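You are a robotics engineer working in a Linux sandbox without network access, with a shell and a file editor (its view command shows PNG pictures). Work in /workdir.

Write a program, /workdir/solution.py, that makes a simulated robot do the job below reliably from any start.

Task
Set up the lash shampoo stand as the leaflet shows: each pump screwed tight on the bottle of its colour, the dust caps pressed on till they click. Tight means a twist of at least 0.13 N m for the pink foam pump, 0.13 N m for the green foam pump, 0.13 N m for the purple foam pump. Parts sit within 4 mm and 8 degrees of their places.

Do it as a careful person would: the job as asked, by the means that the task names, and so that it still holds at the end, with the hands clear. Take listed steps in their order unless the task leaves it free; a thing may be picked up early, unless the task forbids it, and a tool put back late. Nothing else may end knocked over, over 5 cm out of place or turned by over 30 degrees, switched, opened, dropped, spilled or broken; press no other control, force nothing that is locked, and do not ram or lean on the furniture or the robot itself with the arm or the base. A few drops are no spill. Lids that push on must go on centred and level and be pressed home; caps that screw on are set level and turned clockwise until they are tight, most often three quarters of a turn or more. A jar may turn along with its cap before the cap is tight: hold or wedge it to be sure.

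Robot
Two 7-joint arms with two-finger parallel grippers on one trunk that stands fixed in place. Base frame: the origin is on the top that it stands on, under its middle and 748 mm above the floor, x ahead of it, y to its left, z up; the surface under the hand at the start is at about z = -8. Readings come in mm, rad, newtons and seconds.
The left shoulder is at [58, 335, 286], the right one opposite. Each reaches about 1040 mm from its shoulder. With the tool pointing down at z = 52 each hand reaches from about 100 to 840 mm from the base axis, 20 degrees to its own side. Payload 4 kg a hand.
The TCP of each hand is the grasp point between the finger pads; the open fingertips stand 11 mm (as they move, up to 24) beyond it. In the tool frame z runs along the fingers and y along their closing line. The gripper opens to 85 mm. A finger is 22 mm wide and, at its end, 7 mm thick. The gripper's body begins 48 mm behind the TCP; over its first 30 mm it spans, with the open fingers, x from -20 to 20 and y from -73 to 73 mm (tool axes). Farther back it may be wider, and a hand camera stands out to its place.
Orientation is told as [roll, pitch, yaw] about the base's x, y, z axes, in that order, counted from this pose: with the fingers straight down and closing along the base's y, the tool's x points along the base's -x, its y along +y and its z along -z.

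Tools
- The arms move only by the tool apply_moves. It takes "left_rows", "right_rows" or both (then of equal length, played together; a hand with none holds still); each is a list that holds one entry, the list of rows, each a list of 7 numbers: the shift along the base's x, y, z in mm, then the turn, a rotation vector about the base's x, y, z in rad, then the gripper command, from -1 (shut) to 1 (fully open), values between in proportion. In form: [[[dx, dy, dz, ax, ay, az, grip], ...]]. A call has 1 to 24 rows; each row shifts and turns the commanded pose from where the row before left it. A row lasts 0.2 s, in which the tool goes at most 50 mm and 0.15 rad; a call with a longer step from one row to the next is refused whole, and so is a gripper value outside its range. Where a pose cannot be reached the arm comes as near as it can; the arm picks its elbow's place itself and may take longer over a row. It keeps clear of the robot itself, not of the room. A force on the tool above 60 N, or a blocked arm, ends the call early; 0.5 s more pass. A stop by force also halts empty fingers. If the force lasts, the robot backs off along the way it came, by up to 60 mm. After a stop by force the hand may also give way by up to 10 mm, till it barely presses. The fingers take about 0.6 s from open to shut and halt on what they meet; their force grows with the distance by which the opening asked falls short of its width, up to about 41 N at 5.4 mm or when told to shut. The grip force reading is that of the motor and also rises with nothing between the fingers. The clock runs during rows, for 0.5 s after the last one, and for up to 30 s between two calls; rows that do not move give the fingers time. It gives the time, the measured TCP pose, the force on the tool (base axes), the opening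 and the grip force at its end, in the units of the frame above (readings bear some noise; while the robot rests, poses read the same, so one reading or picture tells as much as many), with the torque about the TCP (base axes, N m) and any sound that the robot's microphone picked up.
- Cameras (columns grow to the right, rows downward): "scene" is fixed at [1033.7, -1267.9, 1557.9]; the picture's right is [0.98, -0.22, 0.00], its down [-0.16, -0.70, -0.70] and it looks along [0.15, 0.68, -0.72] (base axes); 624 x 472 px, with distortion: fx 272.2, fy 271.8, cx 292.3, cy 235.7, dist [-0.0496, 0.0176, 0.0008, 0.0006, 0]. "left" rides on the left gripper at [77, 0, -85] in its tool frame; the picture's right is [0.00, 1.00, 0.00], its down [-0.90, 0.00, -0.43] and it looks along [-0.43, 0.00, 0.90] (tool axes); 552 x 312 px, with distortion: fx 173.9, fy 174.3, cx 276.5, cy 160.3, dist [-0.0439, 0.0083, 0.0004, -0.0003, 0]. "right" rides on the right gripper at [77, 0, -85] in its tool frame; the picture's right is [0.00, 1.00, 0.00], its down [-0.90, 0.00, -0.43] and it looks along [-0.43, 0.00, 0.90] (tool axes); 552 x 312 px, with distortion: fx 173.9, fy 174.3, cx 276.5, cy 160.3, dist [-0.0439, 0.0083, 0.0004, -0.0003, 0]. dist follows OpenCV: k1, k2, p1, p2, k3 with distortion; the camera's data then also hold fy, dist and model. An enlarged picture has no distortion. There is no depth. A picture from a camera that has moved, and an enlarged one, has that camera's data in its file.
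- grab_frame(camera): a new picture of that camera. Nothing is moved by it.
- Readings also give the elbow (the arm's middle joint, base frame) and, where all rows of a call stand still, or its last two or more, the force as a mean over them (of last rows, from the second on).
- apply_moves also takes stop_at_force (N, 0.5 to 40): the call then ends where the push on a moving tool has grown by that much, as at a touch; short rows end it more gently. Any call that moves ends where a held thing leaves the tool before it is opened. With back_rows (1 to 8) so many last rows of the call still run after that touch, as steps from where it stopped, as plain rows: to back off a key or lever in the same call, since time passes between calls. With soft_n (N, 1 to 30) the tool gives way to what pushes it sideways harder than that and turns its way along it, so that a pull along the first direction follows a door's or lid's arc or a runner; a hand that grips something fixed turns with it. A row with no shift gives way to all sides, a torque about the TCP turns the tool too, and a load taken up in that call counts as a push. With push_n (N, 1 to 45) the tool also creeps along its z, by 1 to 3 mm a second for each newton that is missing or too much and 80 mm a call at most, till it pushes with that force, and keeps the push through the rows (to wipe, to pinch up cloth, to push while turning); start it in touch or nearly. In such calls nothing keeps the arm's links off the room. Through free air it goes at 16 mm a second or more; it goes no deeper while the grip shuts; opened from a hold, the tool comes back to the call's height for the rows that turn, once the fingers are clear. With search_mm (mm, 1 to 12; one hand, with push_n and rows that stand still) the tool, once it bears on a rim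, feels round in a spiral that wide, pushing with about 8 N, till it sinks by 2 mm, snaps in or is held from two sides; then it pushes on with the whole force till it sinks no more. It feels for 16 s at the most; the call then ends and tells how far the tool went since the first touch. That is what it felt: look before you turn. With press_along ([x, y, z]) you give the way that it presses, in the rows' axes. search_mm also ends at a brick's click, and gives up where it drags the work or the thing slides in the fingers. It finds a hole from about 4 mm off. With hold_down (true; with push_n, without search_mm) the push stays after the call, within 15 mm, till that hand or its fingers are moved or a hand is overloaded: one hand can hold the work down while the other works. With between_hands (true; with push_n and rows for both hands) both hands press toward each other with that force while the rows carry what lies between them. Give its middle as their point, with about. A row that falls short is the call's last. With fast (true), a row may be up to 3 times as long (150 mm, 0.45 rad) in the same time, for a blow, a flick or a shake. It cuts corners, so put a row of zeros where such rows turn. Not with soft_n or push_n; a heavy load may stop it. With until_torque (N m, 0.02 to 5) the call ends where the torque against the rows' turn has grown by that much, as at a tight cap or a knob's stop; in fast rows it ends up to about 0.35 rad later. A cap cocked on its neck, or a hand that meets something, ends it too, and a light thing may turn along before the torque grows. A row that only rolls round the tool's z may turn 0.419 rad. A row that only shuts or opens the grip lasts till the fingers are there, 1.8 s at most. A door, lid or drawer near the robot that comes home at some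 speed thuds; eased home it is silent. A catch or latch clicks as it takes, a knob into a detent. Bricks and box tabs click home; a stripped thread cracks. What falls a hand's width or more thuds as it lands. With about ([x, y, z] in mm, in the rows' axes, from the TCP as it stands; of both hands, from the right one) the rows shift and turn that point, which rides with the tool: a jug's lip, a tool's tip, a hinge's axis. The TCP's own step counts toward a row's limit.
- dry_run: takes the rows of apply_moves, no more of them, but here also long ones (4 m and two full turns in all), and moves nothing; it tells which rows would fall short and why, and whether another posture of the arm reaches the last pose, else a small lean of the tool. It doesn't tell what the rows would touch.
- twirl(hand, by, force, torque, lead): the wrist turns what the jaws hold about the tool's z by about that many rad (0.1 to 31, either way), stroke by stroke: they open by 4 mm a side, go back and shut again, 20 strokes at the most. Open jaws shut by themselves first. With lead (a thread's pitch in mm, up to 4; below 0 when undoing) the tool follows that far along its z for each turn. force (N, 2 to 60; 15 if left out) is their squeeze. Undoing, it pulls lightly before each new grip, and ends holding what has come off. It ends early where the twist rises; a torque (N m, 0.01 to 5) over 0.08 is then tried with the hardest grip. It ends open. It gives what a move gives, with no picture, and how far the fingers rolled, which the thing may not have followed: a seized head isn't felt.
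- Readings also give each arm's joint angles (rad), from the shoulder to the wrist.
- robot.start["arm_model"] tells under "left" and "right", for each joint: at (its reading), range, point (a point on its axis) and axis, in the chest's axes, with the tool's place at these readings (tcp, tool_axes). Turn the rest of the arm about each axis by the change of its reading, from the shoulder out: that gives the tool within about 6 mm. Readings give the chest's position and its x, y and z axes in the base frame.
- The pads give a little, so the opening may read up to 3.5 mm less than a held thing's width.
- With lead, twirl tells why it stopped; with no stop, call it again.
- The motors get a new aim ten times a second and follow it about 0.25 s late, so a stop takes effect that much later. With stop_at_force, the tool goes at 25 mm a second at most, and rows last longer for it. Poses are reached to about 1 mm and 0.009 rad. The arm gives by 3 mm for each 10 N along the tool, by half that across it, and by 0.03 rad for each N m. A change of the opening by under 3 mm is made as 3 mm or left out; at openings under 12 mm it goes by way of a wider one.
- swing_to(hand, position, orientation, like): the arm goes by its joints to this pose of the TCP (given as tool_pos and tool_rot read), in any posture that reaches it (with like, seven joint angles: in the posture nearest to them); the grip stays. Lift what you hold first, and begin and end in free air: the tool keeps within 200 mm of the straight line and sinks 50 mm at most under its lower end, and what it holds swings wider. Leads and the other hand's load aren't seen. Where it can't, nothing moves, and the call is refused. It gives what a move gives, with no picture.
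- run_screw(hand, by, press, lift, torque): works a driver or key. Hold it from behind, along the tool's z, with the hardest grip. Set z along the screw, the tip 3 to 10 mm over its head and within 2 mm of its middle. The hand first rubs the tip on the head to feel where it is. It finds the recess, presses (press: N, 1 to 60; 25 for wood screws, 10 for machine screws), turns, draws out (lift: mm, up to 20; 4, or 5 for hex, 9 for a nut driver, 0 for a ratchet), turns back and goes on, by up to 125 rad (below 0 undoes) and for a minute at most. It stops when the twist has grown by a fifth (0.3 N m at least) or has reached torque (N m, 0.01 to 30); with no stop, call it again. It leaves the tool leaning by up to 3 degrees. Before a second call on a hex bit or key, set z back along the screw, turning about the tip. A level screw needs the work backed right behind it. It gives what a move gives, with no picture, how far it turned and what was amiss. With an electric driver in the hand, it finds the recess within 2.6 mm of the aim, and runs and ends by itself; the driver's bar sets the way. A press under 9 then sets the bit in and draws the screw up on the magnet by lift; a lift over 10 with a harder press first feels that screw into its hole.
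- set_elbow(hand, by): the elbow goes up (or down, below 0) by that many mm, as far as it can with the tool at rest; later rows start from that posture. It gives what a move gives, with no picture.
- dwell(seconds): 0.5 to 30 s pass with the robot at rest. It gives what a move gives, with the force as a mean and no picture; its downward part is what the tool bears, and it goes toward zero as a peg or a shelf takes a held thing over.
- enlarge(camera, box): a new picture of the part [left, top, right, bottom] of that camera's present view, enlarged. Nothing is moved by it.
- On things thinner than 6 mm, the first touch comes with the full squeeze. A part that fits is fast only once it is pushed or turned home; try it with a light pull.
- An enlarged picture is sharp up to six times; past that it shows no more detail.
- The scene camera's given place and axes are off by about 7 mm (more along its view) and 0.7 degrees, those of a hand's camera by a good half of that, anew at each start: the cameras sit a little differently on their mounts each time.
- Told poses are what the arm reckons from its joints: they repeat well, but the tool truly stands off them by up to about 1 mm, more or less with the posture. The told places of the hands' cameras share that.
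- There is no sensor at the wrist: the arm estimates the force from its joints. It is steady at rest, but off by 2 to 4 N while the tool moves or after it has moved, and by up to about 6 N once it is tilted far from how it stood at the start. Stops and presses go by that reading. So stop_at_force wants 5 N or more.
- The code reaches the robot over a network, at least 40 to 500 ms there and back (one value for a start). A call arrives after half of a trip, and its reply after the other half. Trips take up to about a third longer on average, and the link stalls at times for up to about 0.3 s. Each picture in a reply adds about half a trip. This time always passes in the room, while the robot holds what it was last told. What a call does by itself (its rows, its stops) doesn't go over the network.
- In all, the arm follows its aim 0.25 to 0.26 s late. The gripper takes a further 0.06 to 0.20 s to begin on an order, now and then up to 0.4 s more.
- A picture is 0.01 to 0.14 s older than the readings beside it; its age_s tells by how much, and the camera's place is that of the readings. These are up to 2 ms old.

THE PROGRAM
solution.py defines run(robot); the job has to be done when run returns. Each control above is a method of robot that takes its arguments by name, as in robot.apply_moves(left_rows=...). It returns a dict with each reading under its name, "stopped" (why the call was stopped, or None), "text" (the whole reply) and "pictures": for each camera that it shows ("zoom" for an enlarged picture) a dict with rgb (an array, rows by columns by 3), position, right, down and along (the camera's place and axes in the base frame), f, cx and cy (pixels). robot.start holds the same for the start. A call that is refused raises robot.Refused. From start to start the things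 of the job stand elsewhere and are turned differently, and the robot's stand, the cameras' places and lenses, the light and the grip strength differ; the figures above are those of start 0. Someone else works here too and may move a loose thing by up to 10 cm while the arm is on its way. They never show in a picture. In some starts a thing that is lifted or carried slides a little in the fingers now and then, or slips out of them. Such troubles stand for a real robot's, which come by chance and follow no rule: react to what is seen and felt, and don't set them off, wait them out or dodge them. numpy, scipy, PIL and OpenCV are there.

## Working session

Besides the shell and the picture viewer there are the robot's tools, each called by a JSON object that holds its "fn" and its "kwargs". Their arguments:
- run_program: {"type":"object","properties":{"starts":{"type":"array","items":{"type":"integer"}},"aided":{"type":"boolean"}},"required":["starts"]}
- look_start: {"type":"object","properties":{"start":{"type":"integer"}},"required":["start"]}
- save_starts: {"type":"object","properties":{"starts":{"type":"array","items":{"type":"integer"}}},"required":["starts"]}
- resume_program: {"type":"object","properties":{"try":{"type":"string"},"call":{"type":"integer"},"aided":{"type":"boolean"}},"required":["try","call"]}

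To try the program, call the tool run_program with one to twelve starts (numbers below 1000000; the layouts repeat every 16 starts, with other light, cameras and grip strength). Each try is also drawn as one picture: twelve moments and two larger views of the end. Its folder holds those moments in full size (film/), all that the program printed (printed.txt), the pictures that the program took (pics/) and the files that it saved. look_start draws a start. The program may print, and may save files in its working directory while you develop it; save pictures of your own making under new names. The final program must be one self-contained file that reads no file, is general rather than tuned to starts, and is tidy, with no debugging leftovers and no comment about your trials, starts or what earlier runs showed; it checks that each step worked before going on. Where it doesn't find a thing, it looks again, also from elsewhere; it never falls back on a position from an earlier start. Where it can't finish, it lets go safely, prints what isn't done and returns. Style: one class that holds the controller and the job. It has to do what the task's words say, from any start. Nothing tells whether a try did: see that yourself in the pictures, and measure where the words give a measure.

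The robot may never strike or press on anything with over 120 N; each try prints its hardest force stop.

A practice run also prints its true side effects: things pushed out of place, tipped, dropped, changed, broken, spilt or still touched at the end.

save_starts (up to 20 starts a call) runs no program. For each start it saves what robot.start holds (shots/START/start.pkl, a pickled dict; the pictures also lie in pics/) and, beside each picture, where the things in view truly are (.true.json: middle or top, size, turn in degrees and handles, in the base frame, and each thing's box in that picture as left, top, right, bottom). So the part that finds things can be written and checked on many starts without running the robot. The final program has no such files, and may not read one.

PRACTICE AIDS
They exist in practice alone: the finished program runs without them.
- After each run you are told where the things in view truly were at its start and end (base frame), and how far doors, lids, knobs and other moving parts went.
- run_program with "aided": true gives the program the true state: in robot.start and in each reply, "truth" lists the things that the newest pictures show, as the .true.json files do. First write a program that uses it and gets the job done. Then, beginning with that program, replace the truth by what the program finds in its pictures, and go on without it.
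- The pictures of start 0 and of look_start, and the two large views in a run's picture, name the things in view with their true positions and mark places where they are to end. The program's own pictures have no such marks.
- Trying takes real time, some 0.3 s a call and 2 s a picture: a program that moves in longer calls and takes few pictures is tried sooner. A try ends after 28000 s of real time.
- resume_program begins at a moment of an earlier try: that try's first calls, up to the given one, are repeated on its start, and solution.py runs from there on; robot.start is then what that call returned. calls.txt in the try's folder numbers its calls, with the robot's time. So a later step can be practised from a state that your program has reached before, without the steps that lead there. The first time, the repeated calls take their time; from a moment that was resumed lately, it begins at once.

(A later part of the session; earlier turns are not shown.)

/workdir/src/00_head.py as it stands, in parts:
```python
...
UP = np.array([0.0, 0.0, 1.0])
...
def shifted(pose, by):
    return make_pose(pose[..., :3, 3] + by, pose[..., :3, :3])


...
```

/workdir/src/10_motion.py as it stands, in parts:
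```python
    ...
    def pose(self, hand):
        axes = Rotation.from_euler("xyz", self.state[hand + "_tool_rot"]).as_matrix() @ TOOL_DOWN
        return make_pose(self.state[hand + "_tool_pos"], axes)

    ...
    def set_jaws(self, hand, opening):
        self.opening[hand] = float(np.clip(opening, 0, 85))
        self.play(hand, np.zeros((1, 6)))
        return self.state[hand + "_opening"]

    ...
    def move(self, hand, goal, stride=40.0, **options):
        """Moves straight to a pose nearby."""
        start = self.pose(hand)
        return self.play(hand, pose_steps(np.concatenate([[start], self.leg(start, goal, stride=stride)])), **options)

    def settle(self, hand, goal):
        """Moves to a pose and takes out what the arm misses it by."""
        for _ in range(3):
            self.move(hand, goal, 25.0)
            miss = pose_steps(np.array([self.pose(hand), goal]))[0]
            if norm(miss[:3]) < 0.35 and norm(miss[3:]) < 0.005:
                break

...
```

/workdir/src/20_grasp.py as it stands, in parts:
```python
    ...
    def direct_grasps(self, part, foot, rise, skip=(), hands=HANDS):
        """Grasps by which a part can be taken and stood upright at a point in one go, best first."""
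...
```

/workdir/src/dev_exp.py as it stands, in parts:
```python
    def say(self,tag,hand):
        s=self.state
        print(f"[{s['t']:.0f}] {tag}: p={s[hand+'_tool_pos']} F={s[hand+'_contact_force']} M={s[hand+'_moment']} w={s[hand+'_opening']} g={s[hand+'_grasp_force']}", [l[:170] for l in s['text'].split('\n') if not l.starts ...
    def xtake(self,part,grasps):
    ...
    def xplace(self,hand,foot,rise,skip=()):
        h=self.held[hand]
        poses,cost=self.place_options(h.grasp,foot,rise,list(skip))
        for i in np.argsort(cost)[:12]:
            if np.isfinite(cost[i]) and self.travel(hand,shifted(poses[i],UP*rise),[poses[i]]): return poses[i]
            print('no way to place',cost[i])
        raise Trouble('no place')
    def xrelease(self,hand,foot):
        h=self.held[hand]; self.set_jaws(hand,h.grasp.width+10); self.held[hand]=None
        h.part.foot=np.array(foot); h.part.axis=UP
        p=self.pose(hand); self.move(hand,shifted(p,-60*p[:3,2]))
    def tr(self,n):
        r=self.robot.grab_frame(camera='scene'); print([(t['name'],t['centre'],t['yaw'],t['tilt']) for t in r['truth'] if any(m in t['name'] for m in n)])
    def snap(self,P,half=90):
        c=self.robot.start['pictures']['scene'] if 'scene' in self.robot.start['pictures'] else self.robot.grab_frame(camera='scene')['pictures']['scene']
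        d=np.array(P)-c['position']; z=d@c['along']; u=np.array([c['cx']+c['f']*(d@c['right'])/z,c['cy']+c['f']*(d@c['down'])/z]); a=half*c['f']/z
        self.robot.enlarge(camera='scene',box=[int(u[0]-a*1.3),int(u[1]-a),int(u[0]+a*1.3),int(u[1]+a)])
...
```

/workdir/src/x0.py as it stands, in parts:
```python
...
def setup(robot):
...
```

```bash
cd /workdir && cat src/10_motion.py src/20_grasp.py
```

```text
    # ------------------------------------------------------------------ robot

    def call(self, control, **arguments):
        reply = getattr(self.robot, control)(**arguments)
        self.state.update(reply)
        return reply

    def pose(self, hand):
        axes = Rotation.from_euler("xyz", self.state[hand + "_tool_rot"]).as_matrix() @ TOOL_DOWN
        return make_pose(self.state[hand + "_tool_pos"], axes)

    def rows(self, hand, steps):
        grip = float(np.clip(self.opening[hand] / 42.5 - 1, -1, 1))
        return {hand + "_rows": [[[float(v) for v in step] + [grip] for step in steps]]}

    def play(self, hand, steps, **options):
        """Runs rows in as many calls as it takes and returns the last reply."""
        for chunk in np.array_split(np.asarray(steps, float), -(-len(steps) // 24)):
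            reply = self.call("apply_moves", **self.rows(hand, chunk), **options)
            if reply["stopped"]:
                break
        return reply

    def set_jaws(self, hand, opening):
        self.opening[hand] = float(np.clip(opening, 0, 85))
        self.play(hand, np.zeros((1, 6)))
        return self.state[hand + "_opening"]

    @staticmethod
    def leg(start, goal, extra_turns=0, by_roll=False, stride=40.0):
        """The poses of a gently starting and ending move, without the first."""
        rough = pose_steps(blend(start, goal, np.linspace(0, 1, 9), extra_turns, by_roll))
        count = int(np.ceil(8 * 1.2 * max(norm(rough[:, :3]).max() / stride, norm(rough[:, 3:]).max() / 0.14)))
        weights = np.ones(max(count, 1))
        if count > 2:
            weights = np.r_[0.45, weights[1:], 0.45]
        return blend(start, goal, np.cumsum(weights) / weights.sum(), extra_turns, by_roll)

    def move(self, hand, goal, stride=40.0, **options):
        """Moves straight to a pose nearby."""
        start = self.pose(hand)
        return self.play(hand, pose_steps(np.concatenate([[start], self.leg(start, goal, stride=stride)])), **options)

    def settle(self, hand, goal):
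        """Moves to a pose and takes out what the arm misses it by."""
        for _ in range(3):
            self.move(hand, goal, 25.0)
            miss = pose_steps(np.array([self.pose(hand), goal]))[0]
            if norm(miss[:3]) < 0.35 and norm(miss[3:]) < 0.005:
                break

    # ------------------------------------------------------------------ reach and room

    def shoulder(self, hand):
        return np.array(self.state["chest position"]) + (60.0, 330.0 if hand == "left" else -330.0, 0.0)

    def posture(self, hand, poses):
        """The arm's reach, elbow and wrist angles for tool poses, with the elbow up and a little out."""
        wrist = poses[..., :3, 3] - WRIST_TO_TCP * poses[..., :3, 2]
        line = wrist - self.shoulder(hand)
        reach, ahead = norm(line), unit(line)
        along = np.minimum((reach ** 2 + UPPER_ARM ** 2 - FOREARM ** 2) / (2 * reach), UPPER_ARM - 0.5)
        left = unit(np.cross(UP, ahead))
        bulge = unit(np.cross(ahead, left) + (0.35 if hand == "left" else -0.35) * left)
        upper = along[..., None] * ahead + np.sqrt(UPPER_ARM ** 2 - along ** 2)[..., None] * bulge
        fore, hinge = unit(line - upper), np.cross(bulge, ahead)
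        local = np.stack([np.cross(hinge, fore), hinge, fore], -2) @ poses[..., :3, :3]
        return Record(reach=reach, wrist=wrist, elbow=self.shoulder(hand) + upper,
                      twist=np.arctan2(local[..., 1, 2], local[..., 0, 2]),
                      bend=np.arccos(np.clip(local[..., 2, 2], -1, 1)),
                      roll=np.arctan2(-local[..., 2, 1], local[..., 2, 0]))

    @staticmethod
    def strain(posture):
        """Zero for an easy posture, rising to one at the joints' ends."""
        return np.max([np.zeros_like(posture.reach), (posture.reach - 670) / 58, (340 - posture.reach) / 75,
                       (posture.bend - 1.65) / 0.33, (0.55 - posture.bend) / 0.35,
                       (np.abs(posture.twist) - 1.6) / 1.0], axis=0)

    def gaps(self, points, skip=()):
        """Distance from points to the nearest thing in the room."""
        flat = points.reshape(-1, 3)
        gap = flat[:, 2] - self.table
        if self.field is not None:
            cells = np.rint((flat - self.field.origin) / self.field.cell).astype(int)
            inside = np.all((cells >= 0) & (cells < self.field.distance.shape), axis=1)
            gap[inside] = np.minimum(gap[inside], self.field.distance[tuple(cells[inside].T)])
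        low = np.flatnonzero(flat[:, 2] < self.table + 230)
        near, near_gap = flat[low], gap[low]
        boxes = list(self.fixtures)
        if self.stand is not None and "stand" not in skip:
            boxes.append((shifted(self.stand, -UP * STAND_SIZE[2] / 2), STAND_SIZE / 2))
        for pose, half in boxes:
            outside = np.abs((near - pose[:3, 3]) @ pose[:3, :3]) - half
            near_gap = np.minimum(near_gap, norm(np.maximum(outside, 0)) + np.minimum(outside.max(1), 0))
        for part in self.parts:
            if part.foot is None or any(part is other for other in skip):
                continue
            close = np.flatnonzero(norm(near - part.foot) < 210)
            station = (near[close] - part.foot) @ part.axis
            radial = norm(near[close] - part.foot - np.outer(station, part.axis))
            for first, last, radius in SHAPES[part.kind]:
                a, b = np.maximum(first - station, station - last), radial - radius
                distance = np.hypot(np.maximum(a, 0), np.maximum(b, 0)) + np.minimum(np.maximum(a, b), 0)
                near_gap[close] = np.minimum(near_gap[close], distance)
        gap[low] = near_gap
        return gap.reshape(points.shape[:-1])

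    def room(self, hand, poses, opening, skip=(), load=None):
        """Least gap around hand, forearm and load (spheres in the tool frame) at each pose.

        The farther a piece is from the fingertips, the more it is asked to keep away."""
        spheres = hand_spheres(opening)
        radii = spheres[:, 3] + np.clip(-spheres[:, 2] - 25, 0, 200) * 0.05
        if load is not None:
            spheres, radii = np.vstack([spheres, load]), np.r_[radii, load[:, 3]]
        arm = self.posture(hand, poses)
        share = np.array([0.15, 0.3, 0.5, 0.75])[:, None]
        forearm = arm.wrist[..., None, :] * (1 - share) + arm.elbow[..., None, :] * share
        points = np.concatenate([transform(poses, spheres[:, :3]), forearm], -2)
        return (self.gaps(points, skip) - np.r_[radii, 60, 60, 65, 65]).min(-1)

    def load_spheres(self, kind, in_hand):
        spheres = part_spheres(kind)
        return np.column_stack([transform(in_hand, spheres[:, :3]), spheres[:, 3]])

    # ------------------------------------------------------------------ routes

    def within_reach(self, hand, pose):
        """The pose, shifted level toward or away from the shoulder as far as the arm needs."""
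        line = self.posture(hand, pose).wrist - self.shoulder(hand)
        level = norm(line[:2])
        limits = np.sqrt(np.maximum(np.array([330.0, 705.0]) ** 2 - line[2] ** 2, 150.0 ** 2))
        return shifted(pose, np.r_[line[:2] / level, 0] * (np.clip(level, *limits) - level))

    def routes(self, hand, goal, then=()):
        """Free ways to a pose, from which the arm can go on through the poses in 'then'; short ones first."""
        start, held = self.pose(hand), self.held[hand]
        load = self.load_spheres(held.part.kind, held.in_hand) if held else None
        opening = max(self.opening[hand], self.state[hand + "_opening"])
        wanted = min(14.0, self.room(hand, np.array([start, goal]), opening, load=load).min() - 1.5)
        roll_now = self.state[hand + "_joint angles"][6] * (1 if hand == "left" else -1)
        top = max(start[2, 3], goal[2, 3])
        keep_upright = held is not None and held.part.kind == "bottle" and held.upright
        found = []
        for lift, turns, by_roll, by_middle in itertools.product(
                (None, 0, 60, 120, 190, 270), (0, -1, 1), (not keep_upright,), (False, True)):
            first, last = start, goal
            if lift is not None:
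                first, last = (self.within_reach(hand, shifted(p, UP * (top + lift - p[2, 3]))) for p in (start, goal))
            keys = [start, first] + list(blend(first, last, np.array([0.25, 0.5, 0.75]), turns, by_roll)) + [last, goal]
            if by_middle:
                keys[2:5] = [self.within_reach(hand, key) for key in keys[2:5]]
                legs = [self.leg(a, b, 0, by_roll) for a, b in zip(keys, keys[1:])]
            else:
                legs = [self.leg(start, first), self.leg(first, last, turns, by_roll), self.leg(last, goal)]
            path = np.concatenate([[start]] + legs)
            onward = [self.leg(a, b) for a, b in zip([goal, *then], then)]
            arm = self.posture(hand, np.concatenate([path] + onward))
            roll = np.unwrap(arm.roll)
            roll += 2 * np.pi * np.rint((roll_now - roll[0]) / (2 * np.pi))
            strain = self.strain(arm)
            if strain[1:].max() > max(1.0, strain[0]) or np.abs(roll[1:]).max() > max(3.1, abs(roll[0])):
                continue
            if self.room(hand, path, opening, load=load).min() >= wanted:
                cost = len(path) + 10 * strain.max() + 40 * max(0.0, np.abs(roll[1:]).max() - 2.6)
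                found.append((cost, path, onward))
        return [(path, onward) for _, path, onward in sorted(found, key=lambda item: item[0])]

    def can_follow(self, hand, path):
        keep = np.unique(np.rint(np.linspace(0, len(path) - 1, 25)).astype(int))
        try:
            return "fall short" not in self.robot.dry_run(**self.rows(hand, pose_steps(path[keep])))["text"]
        except self.robot.Refused:
            return False

    def travel(self, hand, goal, then=()):
        """Goes to a pose by a free way; tells whether there was one."""
        for path, onward in self.routes(hand, goal, then)[:3]:
            if self.can_follow(hand, np.concatenate([path] + onward)):
                steps = pose_steps(path)
                steps = steps[(norm(steps[:, :3]) > 0.01) | (norm(steps[:, 3:]) > 1e-4)]
                if len(steps) and self.play(hand, steps)["stopped"]:
                    raise Trouble(f"the {hand} arm was stopped on its way: {self.state['stopped']}")
                return True
        return False

    # ------------------------------------------------------------------ grasps

    @staticmethod
    def part_pose(part):
        return make_pose(part.foot, axis_frame(part.axis))

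    @staticmethod
    def grip_poses(station, slant, side, depth, rolls):
        """Tool poses in a part's frame. The fingers slant from the part's axis, with the camera on either
        side, and meet the axis 'depth' beyond the TCP; at roll 0 the hand stands out along the part's x."""
        z = np.array([-np.sin(slant), 0.0, -np.cos(slant)])
        y = np.array([0.0, side, 0.0])
        pose = make_pose(UP * station - z * depth, np.stack([np.cross(y, z), y, z], -1))
        return make_pose(np.zeros(3), yaw_matrix(rolls)) @ pose

    def rate(self, hand, poses, ways, opening, skip):
        """The cost of standing at each pose and of the straight ways (shifts) to and from it."""
        stops = np.stack([poses] + [shifted(poses, way * share) for way in ways for share in (0.25, 0.6, 1.0)], 1)
        arm = self.posture(hand, stops)
        strain = np.maximum(self.strain(arm).max(1), (np.abs(arm.roll).max(1) - 2.3) / 0.6)
        cost = np.full(len(poses), np.inf)
        able = np.flatnonzero(strain < 1)
        if len(able):
            gap = self.room(hand, stops[able], opening, skip)
            gap = np.minimum(gap[:, 0], gap[:, 1:].min(1) - 1)
            tight = 3 * np.exp(-gap / 3) + 1.5 * np.exp(-gap / 12)
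            cost[able] = np.where(gap > 0.8, 2.5 * strain[able] ** 2 + tight, np.inf)
        return cost

    def pick_options(self, hand, part, slants, holds):
        """For each way of holding a part, the rolls about its axis at which the hand can take it."""
        lying = part.axis[2] < 0.7
        rolls = np.radians(np.arange(-45, 46, 7.5) if lying else np.arange(0, 360, 15.0))
        for (station, width, reluctance), slant, side in itertools.product(holds, slants, (1, -1)):
            for depth in self.depths(part, station, slant):
                poses = self.part_pose(part) @ self.grip_poses(station, slant, side, depth, rolls)
                cost = self.rate(hand, poses, [-60 * poses[:, :3, 2]], width + 11, [part])
                cost += reluctance + 0.08 * depth + (3 * rolls ** 2 if lying else 0)
                if np.isfinite(cost).any():
                    yield Record(hand=hand, station=station, width=width, slant=slant, side=side, depth=depth,
                                 rolls=rolls, costs=cost)

    @staticmethod
    def depths(part, station, slant):
        if part.kind == "pump" and station > 100:
            return (16.0,) if 1.2 < slant < 2.3 else ()
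        if part.kind == "cap" and part.axis[2] > 0.7:
            return (10.0,)
        return (6.0, 11.0, 16.0) if part.axis[2] < 0.7 else (6.0,)

    def place_options(self, grasp, foot, rise, skip):
        """Tool poses that stand the held part upright with its foot at a point, and their costs."""
        rolls = np.radians(np.arange(0, 360, 10.0))
        poses = shifted(self.grip_poses(grasp.station, grasp.slant, grasp.side, grasp.depth, rolls), foot)
        return poses, self.rate(grasp.hand, poses, [UP * rise, -50 * poses[:, :3, 2]], grasp.width + 10, skip)

    def direct_grasps(self, part, foot, rise, skip=(), hands=HANDS):
        """Grasps by which a part can be taken and stood upright at a point in one go, best first."""
        lying = part.axis[2] < 0.7
        slants = np.radians((25, 35, 45, 55, 65, 78, 90) if lying else (0, 12, 24, 34, 44))
        found = []
        for hand in hands:
            for option in self.pick_options(hand, part, slants, HOLDS[part.kind][:1]):
                place_cost = self.place_options(option, foot, rise, [part, *skip])[1].min()
                for roll, cost in zip(option.rolls, option.costs + place_cost + 1.2 * option.slant ** 2):
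                    if np.isfinite(cost):
                        found.append(Record(**vars(option), roll=roll, cost=cost))
        return sorted(found, key=lambda grasp: grasp.cost)

    def loose_grasps(self, part):
        """Any grasps by which a lying part can be lifted, best first."""
        found = []
        for hand in HANDS:
            for option in self.pick_options(hand, part, np.radians(np.arange(30, 141, 12)), HOLDS[part.kind]):
                for roll, cost in zip(option.rolls, option.costs + 1.5 * (option.slant - np.pi / 2) ** 2):
                    if np.isfinite(cost):
                        found.append(Record(**vars(option), roll=roll, cost=cost))
        return sorted(found, key=lambda grasp: grasp.cost)

    def grasp_pose(self, part, grasp):
        return self.part_pose(part) @ self.grip_poses(grasp.station, grasp.slant, grasp.side, grasp.depth, grasp.roll)
```

```bash
cd /workdir && cat src/dev_truth.py src/dev_exp.py src/x0.py src/x1.py; cat build.sh; ls runs
```

```text
    # ---- dev only
    def load_truth(self, things):
        by=lambda n:[t for t in things if n in t['name']]
        s=by('foamer stand')[0]; self.table=s['foot_top_z'][0]
        self.stand=make_pose([*s['centre'][:2],self.table+32],yaw_matrix(np.radians(s['yaw'])))
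        self.fixtures=[]; self.parts=[]
        for t in by('tray'):
            P=make_pose([*t['centre'][:2],self.table],yaw_matrix(np.radians(t['yaw'])))
            self.add_tray(P,'pump' in t['name'])
        for t in by('leaflet'):
            P=make_pose([*t['centre'][:2],self.table],yaw_matrix(np.radians(t['yaw'])))
            self.fixtures.append((P@make_pose([0,-29.5,132],turn_matrix([np.radians(63),0,0])),np.array([212,150,3.])))
            self.leaflet=self.fixtures[-1]
        for t in things:
            k=[k for k,n in dict(bottle='foamer bottle',pump='foam pump',cap='dust cap',brush='cleansing brush').items() if n in t['name']]
            if not k: continue
            k=k[0]; foot,axis=self.true_pose(t,k)
            self.parts.append(Record(kind=k,colour=t['name'].split()[0] if k in('bottle','pump') else None,foot=foot,axis=axis))
        if by('leaflet'):
            cell=6.; o=np.array([-50,-500,-20.]); sh=(190,230,70)
            g=np.stack(np.meshgrid(*[np.arange(n) for n in sh],indexing='ij'),-1)*cell+o
            pose,half=self.fixtures.pop(); out=np.abs((g-pose[:3,3])@pose[:3,:3])-half
            self.field=Record(origin=o,cell=cell,distance=(norm(np.maximum(out,0))-2).astype(np.float32))
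    def true_pose(self,t,k):
        y=np.radians(t['yaw']-90); ti=np.radians(t['tilt'])
        axis=np.array([np.cos(y)*np.sin(ti),np.sin(y)*np.sin(ti),np.cos(ti)])
        return np.array(t['centre'])-axis*SHAPES[k][-1][1]/2,axis
    def add_tray(self,pose,rack):
        def box(c,size): self.fixtures.append((pose@make_pose(c,np.eye(3)),np.array(size,float)/2))
        X,Y=TRAY_SIZE
        box([0,0,TRAY_FLOOR/2],[X,Y,TRAY_FLOOR])
        for s in(-1,1):
            box([s*(X/2-2),0,TRAY_RIM/2],[4,Y,TRAY_RIM]); box([0,s*(Y/2-2),TRAY_RIM/2],[X,4,TRAY_RIM])
        if rack:
            box([0,RACK_Y,RACK_SIZE[2]-2],[*RACK_SIZE[:2],4])
            for s in(-1,1): box([s*(RACK_SIZE[0]/2-2),RACK_Y,RACK_SIZE[2]/2],[4,*RACK_SIZE[1:]])
        else:
            for x,y in SOCKETS: box([x,y,SOCKET_HEIGHT/2],[18,18,SOCKET_HEIGHT])
    def say(self,tag,hand):
        s=self.state
        print(f"[{s['t']:.0f}] {tag}: p={s[hand+'_tool_pos']} F={s[hand+'_contact_force']} M={s[hand+'_moment']} w={s[hand+'_opening']} g={s[hand+'_grasp_force']}", [l[:170] for l in s['text'].split('\n') if not l.startswith(('left_','right_','t:','chest','left joints','right joints'))])
    def xtake(self,part,grasps):
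        for g in grasps[:20]:
            hand=g.hand; goal=self.grasp_pose(part,g); z=goal[:3,2]
            self.opening[hand]=g.width+11
            if self.travel(hand,shifted(goal,-60*z),[goal]): break
            print('no way',g.cost)
        else: raise Trouble('no grasp')
        print(part.kind,part.colour,hand,np.degrees(g.slant),g.side,g.depth,np.degrees(g.roll),g.cost)
        self.move(hand,shifted(goal,-15*z)); self.move(hand,goal,stop_at_force=8); self.say('down',hand); self.settle(hand,goal)
        self.set_jaws(hand,g.width-10); self.say('shut',hand)
        self.held[hand]=Record(part=part,in_hand=np.linalg.inv(self.pose(hand))@self.part_pose(part),grasp=g,upright=part.axis[2]>.9); part.foot=None
        self.move(hand,shifted(self.pose(hand),UP*45)); self.say('lifted',hand)
        return hand
    def xplace(self,hand,foot,rise,skip=()):
        h=self.held[hand]
        poses,cost=self.place_options(h.grasp,foot,rise,list(skip))
        for i in np.argsort(cost)[:12]:
            if np.isfinite(cost[i]) and self.travel(hand,shifted(poses[i],UP*rise),[poses[i]]): return poses[i]
            print('no way to place',cost[i])
        raise Trouble('no place')
    def xrelease(self,hand,foot):
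        h=self.held[hand]; self.set_jaws(hand,h.grasp.width+10); self.held[hand]=None
        h.part.foot=np.array(foot); h.part.axis=UP
        p=self.pose(hand); self.move(hand,shifted(p,-60*p[:3,2]))
    def tr(self,n):
        r=self.robot.grab_frame(camera='scene'); print([(t['name'],t['centre'],t['yaw'],t['tilt']) for t in r['truth'] if any(m in t['name'] for m in n)])
    def snap(self,P,half=90):
        c=self.robot.start['pictures']['scene'] if 'scene' in self.robot.start['pictures'] else self.robot.grab_frame(camera='scene')['pictures']['scene']
        d=np.array(P)-c['position']; z=d@c['along']; u=np.array([c['cx']+c['f']*(d@c['right'])/z,c['cy']+c['f']*(d@c['down'])/z]); a=half*c['f']/z
        self.robot.enlarge(camera='scene',box=[int(u[0]-a*1.3),int(u[1]-a),int(u[0]+a*1.3),int(u[1]+a)])
    def park(self,hand):
        s=1 if hand=='left' else -1
        if not self.travel(hand,make_pose([380,s*560,340],yaw_matrix(s*2.2)@TOOL_DOWN)): print('no park')

T0=[{'name': 'foamer stand', 'centre': [460.0, -53.0, 8.0], 'size': [210.0, 90.0, 32.0], 'yaw': -64.0, 'tilt': 0, 'foot_top_z': [-8.0, 24.0]}, {'name': 'pink foamer bottle', 'centre': [366.0, -166.0, 45.0], 'size': [40.0, 40.0, 95.0], 'yaw': 146.0, 'tilt': 0, 'foot_top_z': [-2.0, 93.0]}, {'name': 'green foamer bottle', 'centre': [418.0, -305.0, 45.0], 'size': [40.0, 40.0, 95.0], 'yaw': 46.0, 'tilt': 0, 'foot_top_z': [-2.0, 93.0]}, {'name': 'purple foamer bottle', 'centre': [239.0, -175.0, 45.0], 'size': [40.0, 40.0, 95.0], 'yaw': -148.0, 'tilt': 0, 'foot_top_z': [-2.0, 93.0]}, {'name': 'cleansing brush', 'centre': [252.0, -246.0, 47.0], 'size': [15.0, 15.0, 98.0], 'yaw': 49.0, 'tilt': 0, 'foot_top_z': [-2.0, 96.0]}, {'name': 'cleansing brush', 'centre': [305.0, -185.0, 47.0], 'size': [15.0, 15.0, 98.0], 'yaw':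 49.0, 'tilt': 0, 'foot_top_z': [-2.0, 96.0]}, {'name': 'pink foam pump', 'centre': [783.0, 386.0, 10.0], 'size': [37.0, 37.0, 115.0], 'yaw': -159.0, 'tilt': 90, 'foot_top_z': [-12.0, 32.0]}, {'name': 'clear dust cap', 'centre': [645.0, 1.0, 9.0], 'size': [35.0, 35.0, 34.0], 'yaw': 4.0, 'tilt': 0, 'foot_top_z': [-8.0, 26.0]}, {'name': 'green foam pump', 'centre': [546.0, 381.0, 10.0], 'size': [37.0, 37.0, 115.0], 'yaw': -48.0, 'tilt': 90, 'foot_top_z': [-15.0, 36.0]}, {'name': 'clear dust cap', 'centre': [742.0, 120.0, 15.0], 'size': [35.0, 35.0, 34.0], 'yaw': 68.0, 'tilt': 0, 'foot_top_z': [-2.0, 32.0]}, {'name': 'purple foam pump', 'centre': [641.0, 204.0, 16.0], 'size': [37.0, 37.0, 115.0], 'yaw': -23.0, 'tilt': 90, 'foot_top_z': [-2.0, 35.0]}, {'name': 'clear dust cap', 'centre': [781.0, 159.0, 15.0], 'size': [35.0, 35.0, 34.0], 'yaw': 126.0, 'tilt': 0, 'foot_top_z': [-2.0, 32.0]}, {'name': 'pump tray', 'centre': [673.0, 182.0, 33.0], 'size': [250.0, 280.0, 82.0], 'yaw': 48.0, 'tilt': 0, 'foot_top_z': [-8.0, 74.0]}, {'name': 'bottle tray', 'centre': [324.0, -255.0, 7.0], 'size': [250.0, 280.0, 30.0], 'yaw': 49.0, 'tilt': 0, 'foot_top_z': [-8.0, 22.0]}, {'name': 'lash shampoo stand leaflet', 'centre': [253.0, 150.0, 124.0], 'size': [420.0, 193.0, 265.0], 'yaw': 43.0, 'tilt': 0, 'foot_top_z': [-8.0, 257.0]}]
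def setup(robot):
    np.set_printoptions(precision=1,suppress=True)
    j=LashStandJob(robot); j.load_truth(T0)
    for h in HANDS: j.opening[h]=j.state[h+'_opening']
    for p in j.parts:
        if p.kind=='pump':
            c=p.foot+57.5*p.axis; p.axis=-heading(np.radians(dict(green=42,pink=111,purple=157)[p.colour])); p.foot=c-57.5*p.axis
        if p.kind=='bottle': p.foot=transform(j.stand,[(*POCKETS[p.colour],-24.5)])[0]
    return j

def run(robot):
    j=setup(robot)
    j.park('right')
    for col in('green',):
        p=[p for p in j.parts if p.kind=='pump' and p.colour==col][0]; b=[p for p in j.parts if p.kind=='bottle' and p.colour==col][0]
        foot=b.foot+UP*24
        h=j.xtake(p,[g for g in j.direct_grasps(p,foot,85,hands=['left']) if g.depth<12])
        j.robot.grab_frame(camera=h)
        goal=j.xplace(h,foot,85)
        j.robot.grab_frame(camera=h); j.snap(b.foot+UP*120)
        j.settle(h,shifted(goal,UP*40)); j.move(h,shifted(goal,-UP*12),stop_at_force=6); j.say('in',h); print('height',j.pose(h)[2,3]-goal[2,3])
        j.robot.grab_frame(camera=h); j.snap(b.foot+UP*90)
        j.xrelease(h,foot); j.robot.grab_frame(camera=h); j.snap(b.foot+UP*90)
        j.tr(['green','stand'])
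#!/bin/bash
cd /workdir/src; cat "$@" > /workdir/solution.py; python3 -m py_compile /workdir/solution.py
002_start1
003_start0
004_start0
005_start0
006_start0
007_start1
007_start10
007_start11
007_start13
007_start2
007_start3
007_start4
007_start5
007_start6
007_start7
007_start8
007_start9
009_start0
010_start0
011_start0
```

View /workdir/start0/pics/000_scene.png

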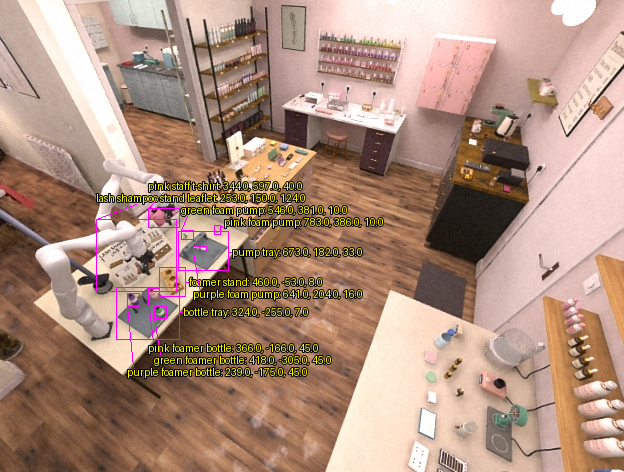

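```bash
cd /workdir && ls runs/011_start0 runs/011_start0/pics; cat runs/011_start0/printed.txt; tail -20 runs/011_start0/calls.txt; ls runs/007_start1/pics; ls shots/0 shots/0/pics
```

```text
runs/011_start0:
calls.txt
film
film.png
pics
printed.txt
solution.py

runs/011_start0/pics:
084_left.json
084_left.png
pump green left 78.0 -1 11.0 0.0 5.551164983256845
[86] down: p=[529.7, 366.8, 21.1] F=[1.1, 0.5, 1.0] M=[-0.12, 0.21, 0.19] w=48.4 g=0.1 []
[89] shut: p=[529.4, 365.8, 21.1] F=[1.4, -0.1, -0.6] M=[-0.01, 0.21, 0.2] w=36.3 g=33.2 []
[90] lifted: p=[529.3, 365.7, 66.4] F=[0.3, 1.0, -0.8] M=[-0.17, 0.12, -0.03] w=36.3 g=32.7 []
Traceback (most recent call last):
  File "solution.py", line 524, in run
    goal=j.xplace(h,foot,85)
  File "solution.py", line 488, in xplace
    if np.isfinite(cost[i]) and self.travel(hand,shifted(poses[i],UP*rise),[poses[i]]): return poses[i]
                                ~~~~~~~~~~~^^^^^^^^^^^^^^^^^^^^^^^^^^^^^^^^^^^^^^^^^^^
  File "solution.py", line 344, in travel
    raise Trouble(f"the {hand} arm was stopped on its way: {self.state['stopped']}")
<run_path>.Trouble: the left arm was stopped on its way: stopped in row 13 (left hand): the held thing left the tool; the commanded pose is now the measured one
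51 70.2 s apply_moves
52 70.9 s apply_moves
53 71.7 s apply_moves
54 72.9 s apply_moves
55 73.9 s apply_moves
56 74.9 s apply_moves
57 75.5 s dry_run
58 79.6 s apply_moves
59 80.0 s dry_run
60 83.8 s apply_moves
61 84.8 s apply_moves
62 85.9 s apply_moves
63 86.7 s apply_moves
64 87.5 s apply_moves
65 88.2 s apply_moves
66 89.4 s apply_moves
67 90.4 s apply_moves
68 90.5 s grab_frame
69 90.7 s dry_run
70 93.7 s apply_moves
000_left.json
000_left.png
000_right.json
000_right.png
000_scene.json
000_scene.png
001_zoom.json
001_zoom.png
002_zoom.json
002_zoom.png
shots/0:
pics
start.pkl

shots/0/pics:
000_left.json
000_left.png
000_left.true.json
000_right.json
000_right.png
000_right.true.json
000_scene.json
000_scene.png
000_scene.true.json
```

```bash
cd /workdir && cat > src/x1.py <<'EOF'

def run(robot):
    j=setup(robot)
    j.parts=[p for p in j.parts if not(p.kind=='pump' and p.colour=='green')]
    j.move('left',shifted(j.pose('left'),UP*60)); j.set_jaws('left',60)
    for col in('purple',):
        p=[p for p in j.parts if p.kind=='pump' and p.colour==col][0]; b=[p for p in j.parts if p.kind=='bottle' and p.colour==col][0]
        foot=b.foot+UP*24
        gs=j.direct_grasps(p,foot,85,hands=['left'])
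        print([(g.hand,round(np.degrees(g.slant)),g.depth,round(g.cost,1)) for g in gs[:10]])
        h=j.xtake(p,gs)
        j.robot.grab_frame(camera=h)
        goal=j.xplace(h,foot,85)
        j.robot.grab_frame(camera=h); j.snap(b.foot+UP*120)
        j.settle(h,shifted(goal,UP*40)); j.move(h,shifted(goal,-UP*12),stop_at_force=6); j.say('in',h); print('height',j.pose(h)[2,3]-goal[2,3])
        j.robot.grab_frame(camera=h); j.snap(b.foot+UP*90)
        j.xrelease(h,foot); j.robot.grab_frame(camera=h); j.snap(b.foot+UP*90)
        j.tr(['purple','stand'])
EOF
./build.sh 00_head.py 10_motion.py 20_grasp.py dev_truth.py dev_exp.py x0.py x1.py
```

```text
(no output)
```

{"fn": "resume_program", "kwargs": {"try": "011_start0", "call": 70, "aided": true}}

```text
start 0: the program crashed; ended at 108 s after 12 calls; force stops 0; side effects: foamer pump purple is still touched; picture: runs/012_start0/film.png
truly, at the start (base frame, mm): foamer stand middle [460.0, -53.0, 8.0], turned -64.0 degrees; pink foamer bottle middle [366.0, -166.0, 45.0], turned 146.0 degrees; green foamer bottle middle [418.0, -305.0, 45.0], turned 46.0 degrees; purple foamer bottle middle [239.0, -175.0, 45.0], turned -148.0 degrees; cleansing brush middle [252.0, -246.0, 47.0], turned 49.0 degrees; cleansing brush middle [305.0, -185.0, 47.0], turned 49.0 degrees; pink foam pump middle [783.0, 386.0, 10.0], turned -159.0 degrees; clear dust cap middle [645.0, 1.0, 9.0], turned 4.0 degrees; green foam pump middle [546.0, 381.0, 10.0], turned -48.0 degrees; clear dust cap middle [742.0, 120.0, 15.0], turned 68.0 degrees; purple foam pump middle [641.0, 204.0, 16.0], turned -23.0 degrees; clear dust cap middle [781.0, 159.0, 15.0], turned 126.0 degrees; pump tray middle [673.0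, 182.0, 33.0], turned 48.0 degrees; bottle tray middle [324.0, -255.0, 7.0], turned 49.0 degrees; lash shampoo stand leaflet middle [253.0, 150.0, 124.0], turned 43.0 degrees; pink staff t-shirt middle [344.0, 597.0, 40.0], its own corners (two of the hem, then the upper outer ends) [[420.0, 541.0, 0.0], [324.0, 590.0, -2.0], [490.0, 640.0, 8.0], [356.0, 507.0, -2.0]], the middle of its top edge [283.0, 695.0, 1.0], 12% lying open
truly, at the end (base frame, mm): foamer stand middle [460.0, -53.0, 8.0], turned -64.0 degrees; pink foamer bottle middle [442.0, 14.0, 47.0], turned 150.0 degrees; green foamer bottle middle [471.0, -48.0, 47.0], turned 31.0 degrees; purple foamer bottle middle [500.0, -109.0, 47.0], turned 72.0 degrees; cleansing brush middle [252.0, -246.0, 47.0], turned 49.0 degrees; pink foam pump middle [783.0, 386.0, 10.0], turned -159.0 degrees; clear dust cap middle [645.0, 1.0, 9.0], turned 4.0 degrees; green foam pump middle [491.0, 271.0, 17.0], turned -3.0 degrees; clear dust cap middle [742.0, 120.0, 15.0], turned 68.0 degrees; purple foam pump middle [640.0, 204.0, 61.0], turned 63.0 degrees; clear dust cap middle [781.0, 159.0, 15.0], turned 126.0 degrees; pump tray middle [673.0, 182.0, 33.0], turned 48.0 degrees; lash shampoo stand leaflet middle [253.0, 150.0, 124.0], turned 43.0 degrees; rose blush compact lid middle [924.0, 540.0, 127.0], turned to -0.0 degrees (shut 0.0, open 105.0); make-up stool middle [637.0, 367.0, -514.0], turned 73.0 degrees
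truly, parts that move: blonde brow powder case lid turns from 0 (shut) to 105 (open) degrees: -0 at the start, -0 to -0 on the way, -0 at the end; rose blush compact lid turns from 0 (shut) to 105 (open) degrees: -0 at the start, -0 to -0 on the way, -0 at the end
[('left', 78, 16.0, np.float64(7.5)), ('left', 78, 16.0, np.float64(7.7)), ('left', 78, 11.0, np.float64(7.8)), ('left', 78, 16.0, np.float64(8.4)), ('left', 78, 16.0, np.float64(8.6)), ('left', 78, 11.0, np.float64(9.0)), ('left', 78, 11.0, np.float64(9.7)), ('left', 78, 16.0, np.float64(10.3)), ('left', 90, 16.0, np.float64(11.8)), ('left', 90, 16.0, np.float64(12.4))]
pump purple left 78.0 1 16.0 0.0 7.454198101380966
[104] down: p=[662.3, 195.5, 31.7] F=[1.5, -0.4, -0.1] M=[0.15, 0.18, 0.27] w=48.4 g=0.1 []
[107] shut: p=[662.8, 194.7, 31.9] F=[1.3, -0.4, 0.5] M=[0.08, 0.1, 0.18] w=37.2 g=34.2 []
[108] lifted: p=[662.5, 194.8, 77.2] F=[2.3, -0.5, -1.8] M=[0.13, 0.5, 0.03] w=37.2 g=34.4 []
no way to place 2.4810751486118416
no way to place 2.6270138867857615
no way to place 3.2847817830393105
no way to place 3.982284362431712
no way to place 4.51413065279251
no way to place inf
no way to place inf
no way to place inf
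no way to place inf
no way to place inf
no way to place inf
no way to place inf
Traceback (most recent call last):
  File "solution.py", line 527, in run
    goal=j.xplace(h,foot,85)
  File "solution.py", line 490, in xplace
    raise Trouble('no place')
<run_path>.Trouble: no place
```

```bash
cd /workdir && cat tmp/plan_test.py; cat tmp/t2.py; cat mont.py; cat runs/011_start0/pics/084_left.json
```

```text
import sys,json,pickle,time,glob
src=''.join(open('/workdir/src/'+f).read() for f in['00_head.py','10_motion.py','20_grasp.py','dev_truth.py']); exec(src)
def load(s):
    T={}
    for c in ['scene','left','right']:
        for t in json.load(open(f'/workdir/shots/{s}/pics/000_{c}.true.json'))['things']: T[(t['name'],tuple(t['centre']))]=t
    st=pickle.load(open(f'/workdir/shots/{s}/start.pkl','rb'))
    j=LashStandJob(Record(start=st)); j.load_truth(list(T.values())); return j
if __name__=='__main__':
  for s in map(int,sys.argv[1:]):
    j=load(s); print('==',s)
    if s==0:
        for h in HANDS: print(h,j.state[h+'_joint angles'],j.posture(h,j.pose(h)))
    d=lambda g:f"{g.hand[0]} st{g.station:.0f} sl{np.degrees(g.slant):.0f} sd{g.side} d{g.depth:.0f} r{np.degrees(g.roll):.0f} c{g.cost:.1f}"
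    t=time.time()
    for p in j.parts:
        if p.kind=='bottle':
            foot=transform(j.stand,[(*POCKETS[p.colour],-26)])[0]
            g=j.direct_grasps(p,foot,45)
            if not g or g[0].cost>3: print(p.kind,p.colour,d(g[0]) if g else None)
            p.foot=foot
    for p in j.parts:
        if p.kind=='pump':
            b=[b for b in j.parts if b.kind=='bottle' and b.colour==p.colour][0]
            g=j.direct_grasps(p,b.foot+UP*22,85)
            l=j.loose_grasps(p) if not g or g[0].cost>7 else None
            print(p.kind,p.colour,d(g[0]) if g else None,'| loose',(d(l[0]) if l else 'NONE') if l is not None else '')
    for p in j.parts:
        if p.kind=='cap':
            g=j.direct_grasps(p,b.foot+UP*105,45)
            if not g or g[0].cost>5: print(p.kind,d(g[0]) if g else None)
exec(open('/workdir/tmp/plan_test.py').read().split("if __name__")[0])
np.set_printoptions(precision=2,suppress=True,linewidth=200)
j=load(0)
def setpose(j,h,P):
    j.state[h+'_tool_pos']=P[:3,3]; j.state[h+'_tool_rot']=Rotation.from_matrix(P[:3,:3]@TOOL_DOWN).as_euler('xyz')
    q=list(j.state[h+'_joint angles']); q[6]=j.posture(h,P).roll*(1 if h=='left' else -1); j.state[h+'_joint angles']=q
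for p in j.parts:
    if p.kind=='pump':
        c=p.foot+57.5*p.axis; p.axis=-heading(np.radians(dict(green=42,pink=111,purple=157)[p.colour])); p.foot=c-57.5*p.axis
    if p.kind=='bottle': p.foot=transform(j.stand,[(*POCKETS[p.colour],-26)])[0]
for col in COLOURS:
  p=[p for p in j.parts if p.kind=='pump' and p.colour==col][0]; b=[p for p in j.parts if p.kind=='bottle' and p.colour==col][0]
  foot=b.foot+UP*24
  G=j.direct_grasps(p,foot,85)
  print(col,[(g.hand,round(np.degrees(g.slant)),g.side,g.depth,round(np.degrees(g.roll)),round(g.cost,1)) for g in G[:5]])
  for sl in (35,45,55,65):
    for sd in (1,-1):
      g=Record(hand='left',station=77.5,width=37,slant=np.radians(sl),side=sd,depth=11,roll=0)
      P=j.grasp_pose(p,g); a=j.posture('left',P)
      poses,c=j.place_options(g,foot,85,[p])
      print('  ',sl,sd,'pick',np.array([a.reach,a.twist,a.bend,a.roll,j.room('left',P[None],48,[p])[0]]),'place',c.min().round(1),np.isfinite(c).sum())
print('-----')
p=[p for p in j.parts if p.kind=='pump' and p.colour=='pink'][0]; b=[p for p in j.parts if p.kind=='bottle' and p.colour=='pink'][0]
foot=b.foot+UP*24; g=j.direct_grasps(p,foot,85)[0]; P=j.grasp_pose(p,g)
j.held['left']=Record(part=p,in_hand=np.linalg.inv(P)@j.part_pose(p),grasp=g); p.foot=None; j.opening['left']=27; j.state['left_opening']=37
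setpose(j,'left',shifted(P,UP*45))
poses,c=j.place_options(g,foot,85,[]); i=np.argmin(c); goal=shifted(poses[i],UP*85); print(goal)
for turns in(0,-1,1):
    path=blend(j.pose('left'),goal,np.linspace(0,1,13),turns); a=j.posture('left',shifted(path,UP*60))
    print(turns); print(np.array([a.reach,a.twist,a.bend,np.unwrap(a.roll)]))
import sys,cv2,numpy as np
def mont(files,out,cols=2,scale=1.0):
    ims=[cv2.imread(f) if isinstance(f,str) else f for f in files]
    ims=[cv2.resize(i,None,fx=scale,fy=scale,interpolation=cv2.INTER_CUBIC if scale>1 else cv2.INTER_AREA) for i in ims]
    h=max(i.shape[0] for i in ims); w=max(i.shape[1] for i in ims)
    rows=(len(ims)+cols-1)//cols
    M=np.zeros((rows*h,cols*w,3),np.uint8)
    for k,i in enumerate(ims):
        M[k//cols*h:k//cols*h+i.shape[0],k%cols*w:k%cols*w+i.shape[1]]=i
        if isinstance(files[k],str): cv2.putText(M,files[k].split('/')[-1][:-4],(k%cols*w+3,k//cols*h+12),0,0.4,(0,255,255),1)
    cv2.imwrite(out,M)
if __name__=='__main__':
    mont(sys.argv[4:],sys.argv[1],int(sys.argv[2]),float(sys.argv[3]))
{"position": [571.7, 404.9, 165.0], "right": [0.6736, -0.7391, 0.0039], "down": [-0.7194, -0.6545, 0.2325], "along": [-0.1693, -0.1594, -0.9726], "f": 173.9, "cx": 276.5, "cy": 160.3, "fy": 174.3, "dist": [-0.0439, 0.0083, 0.0004, -0.0003, 0], "model": "radial", "age_s": 0.026}
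```

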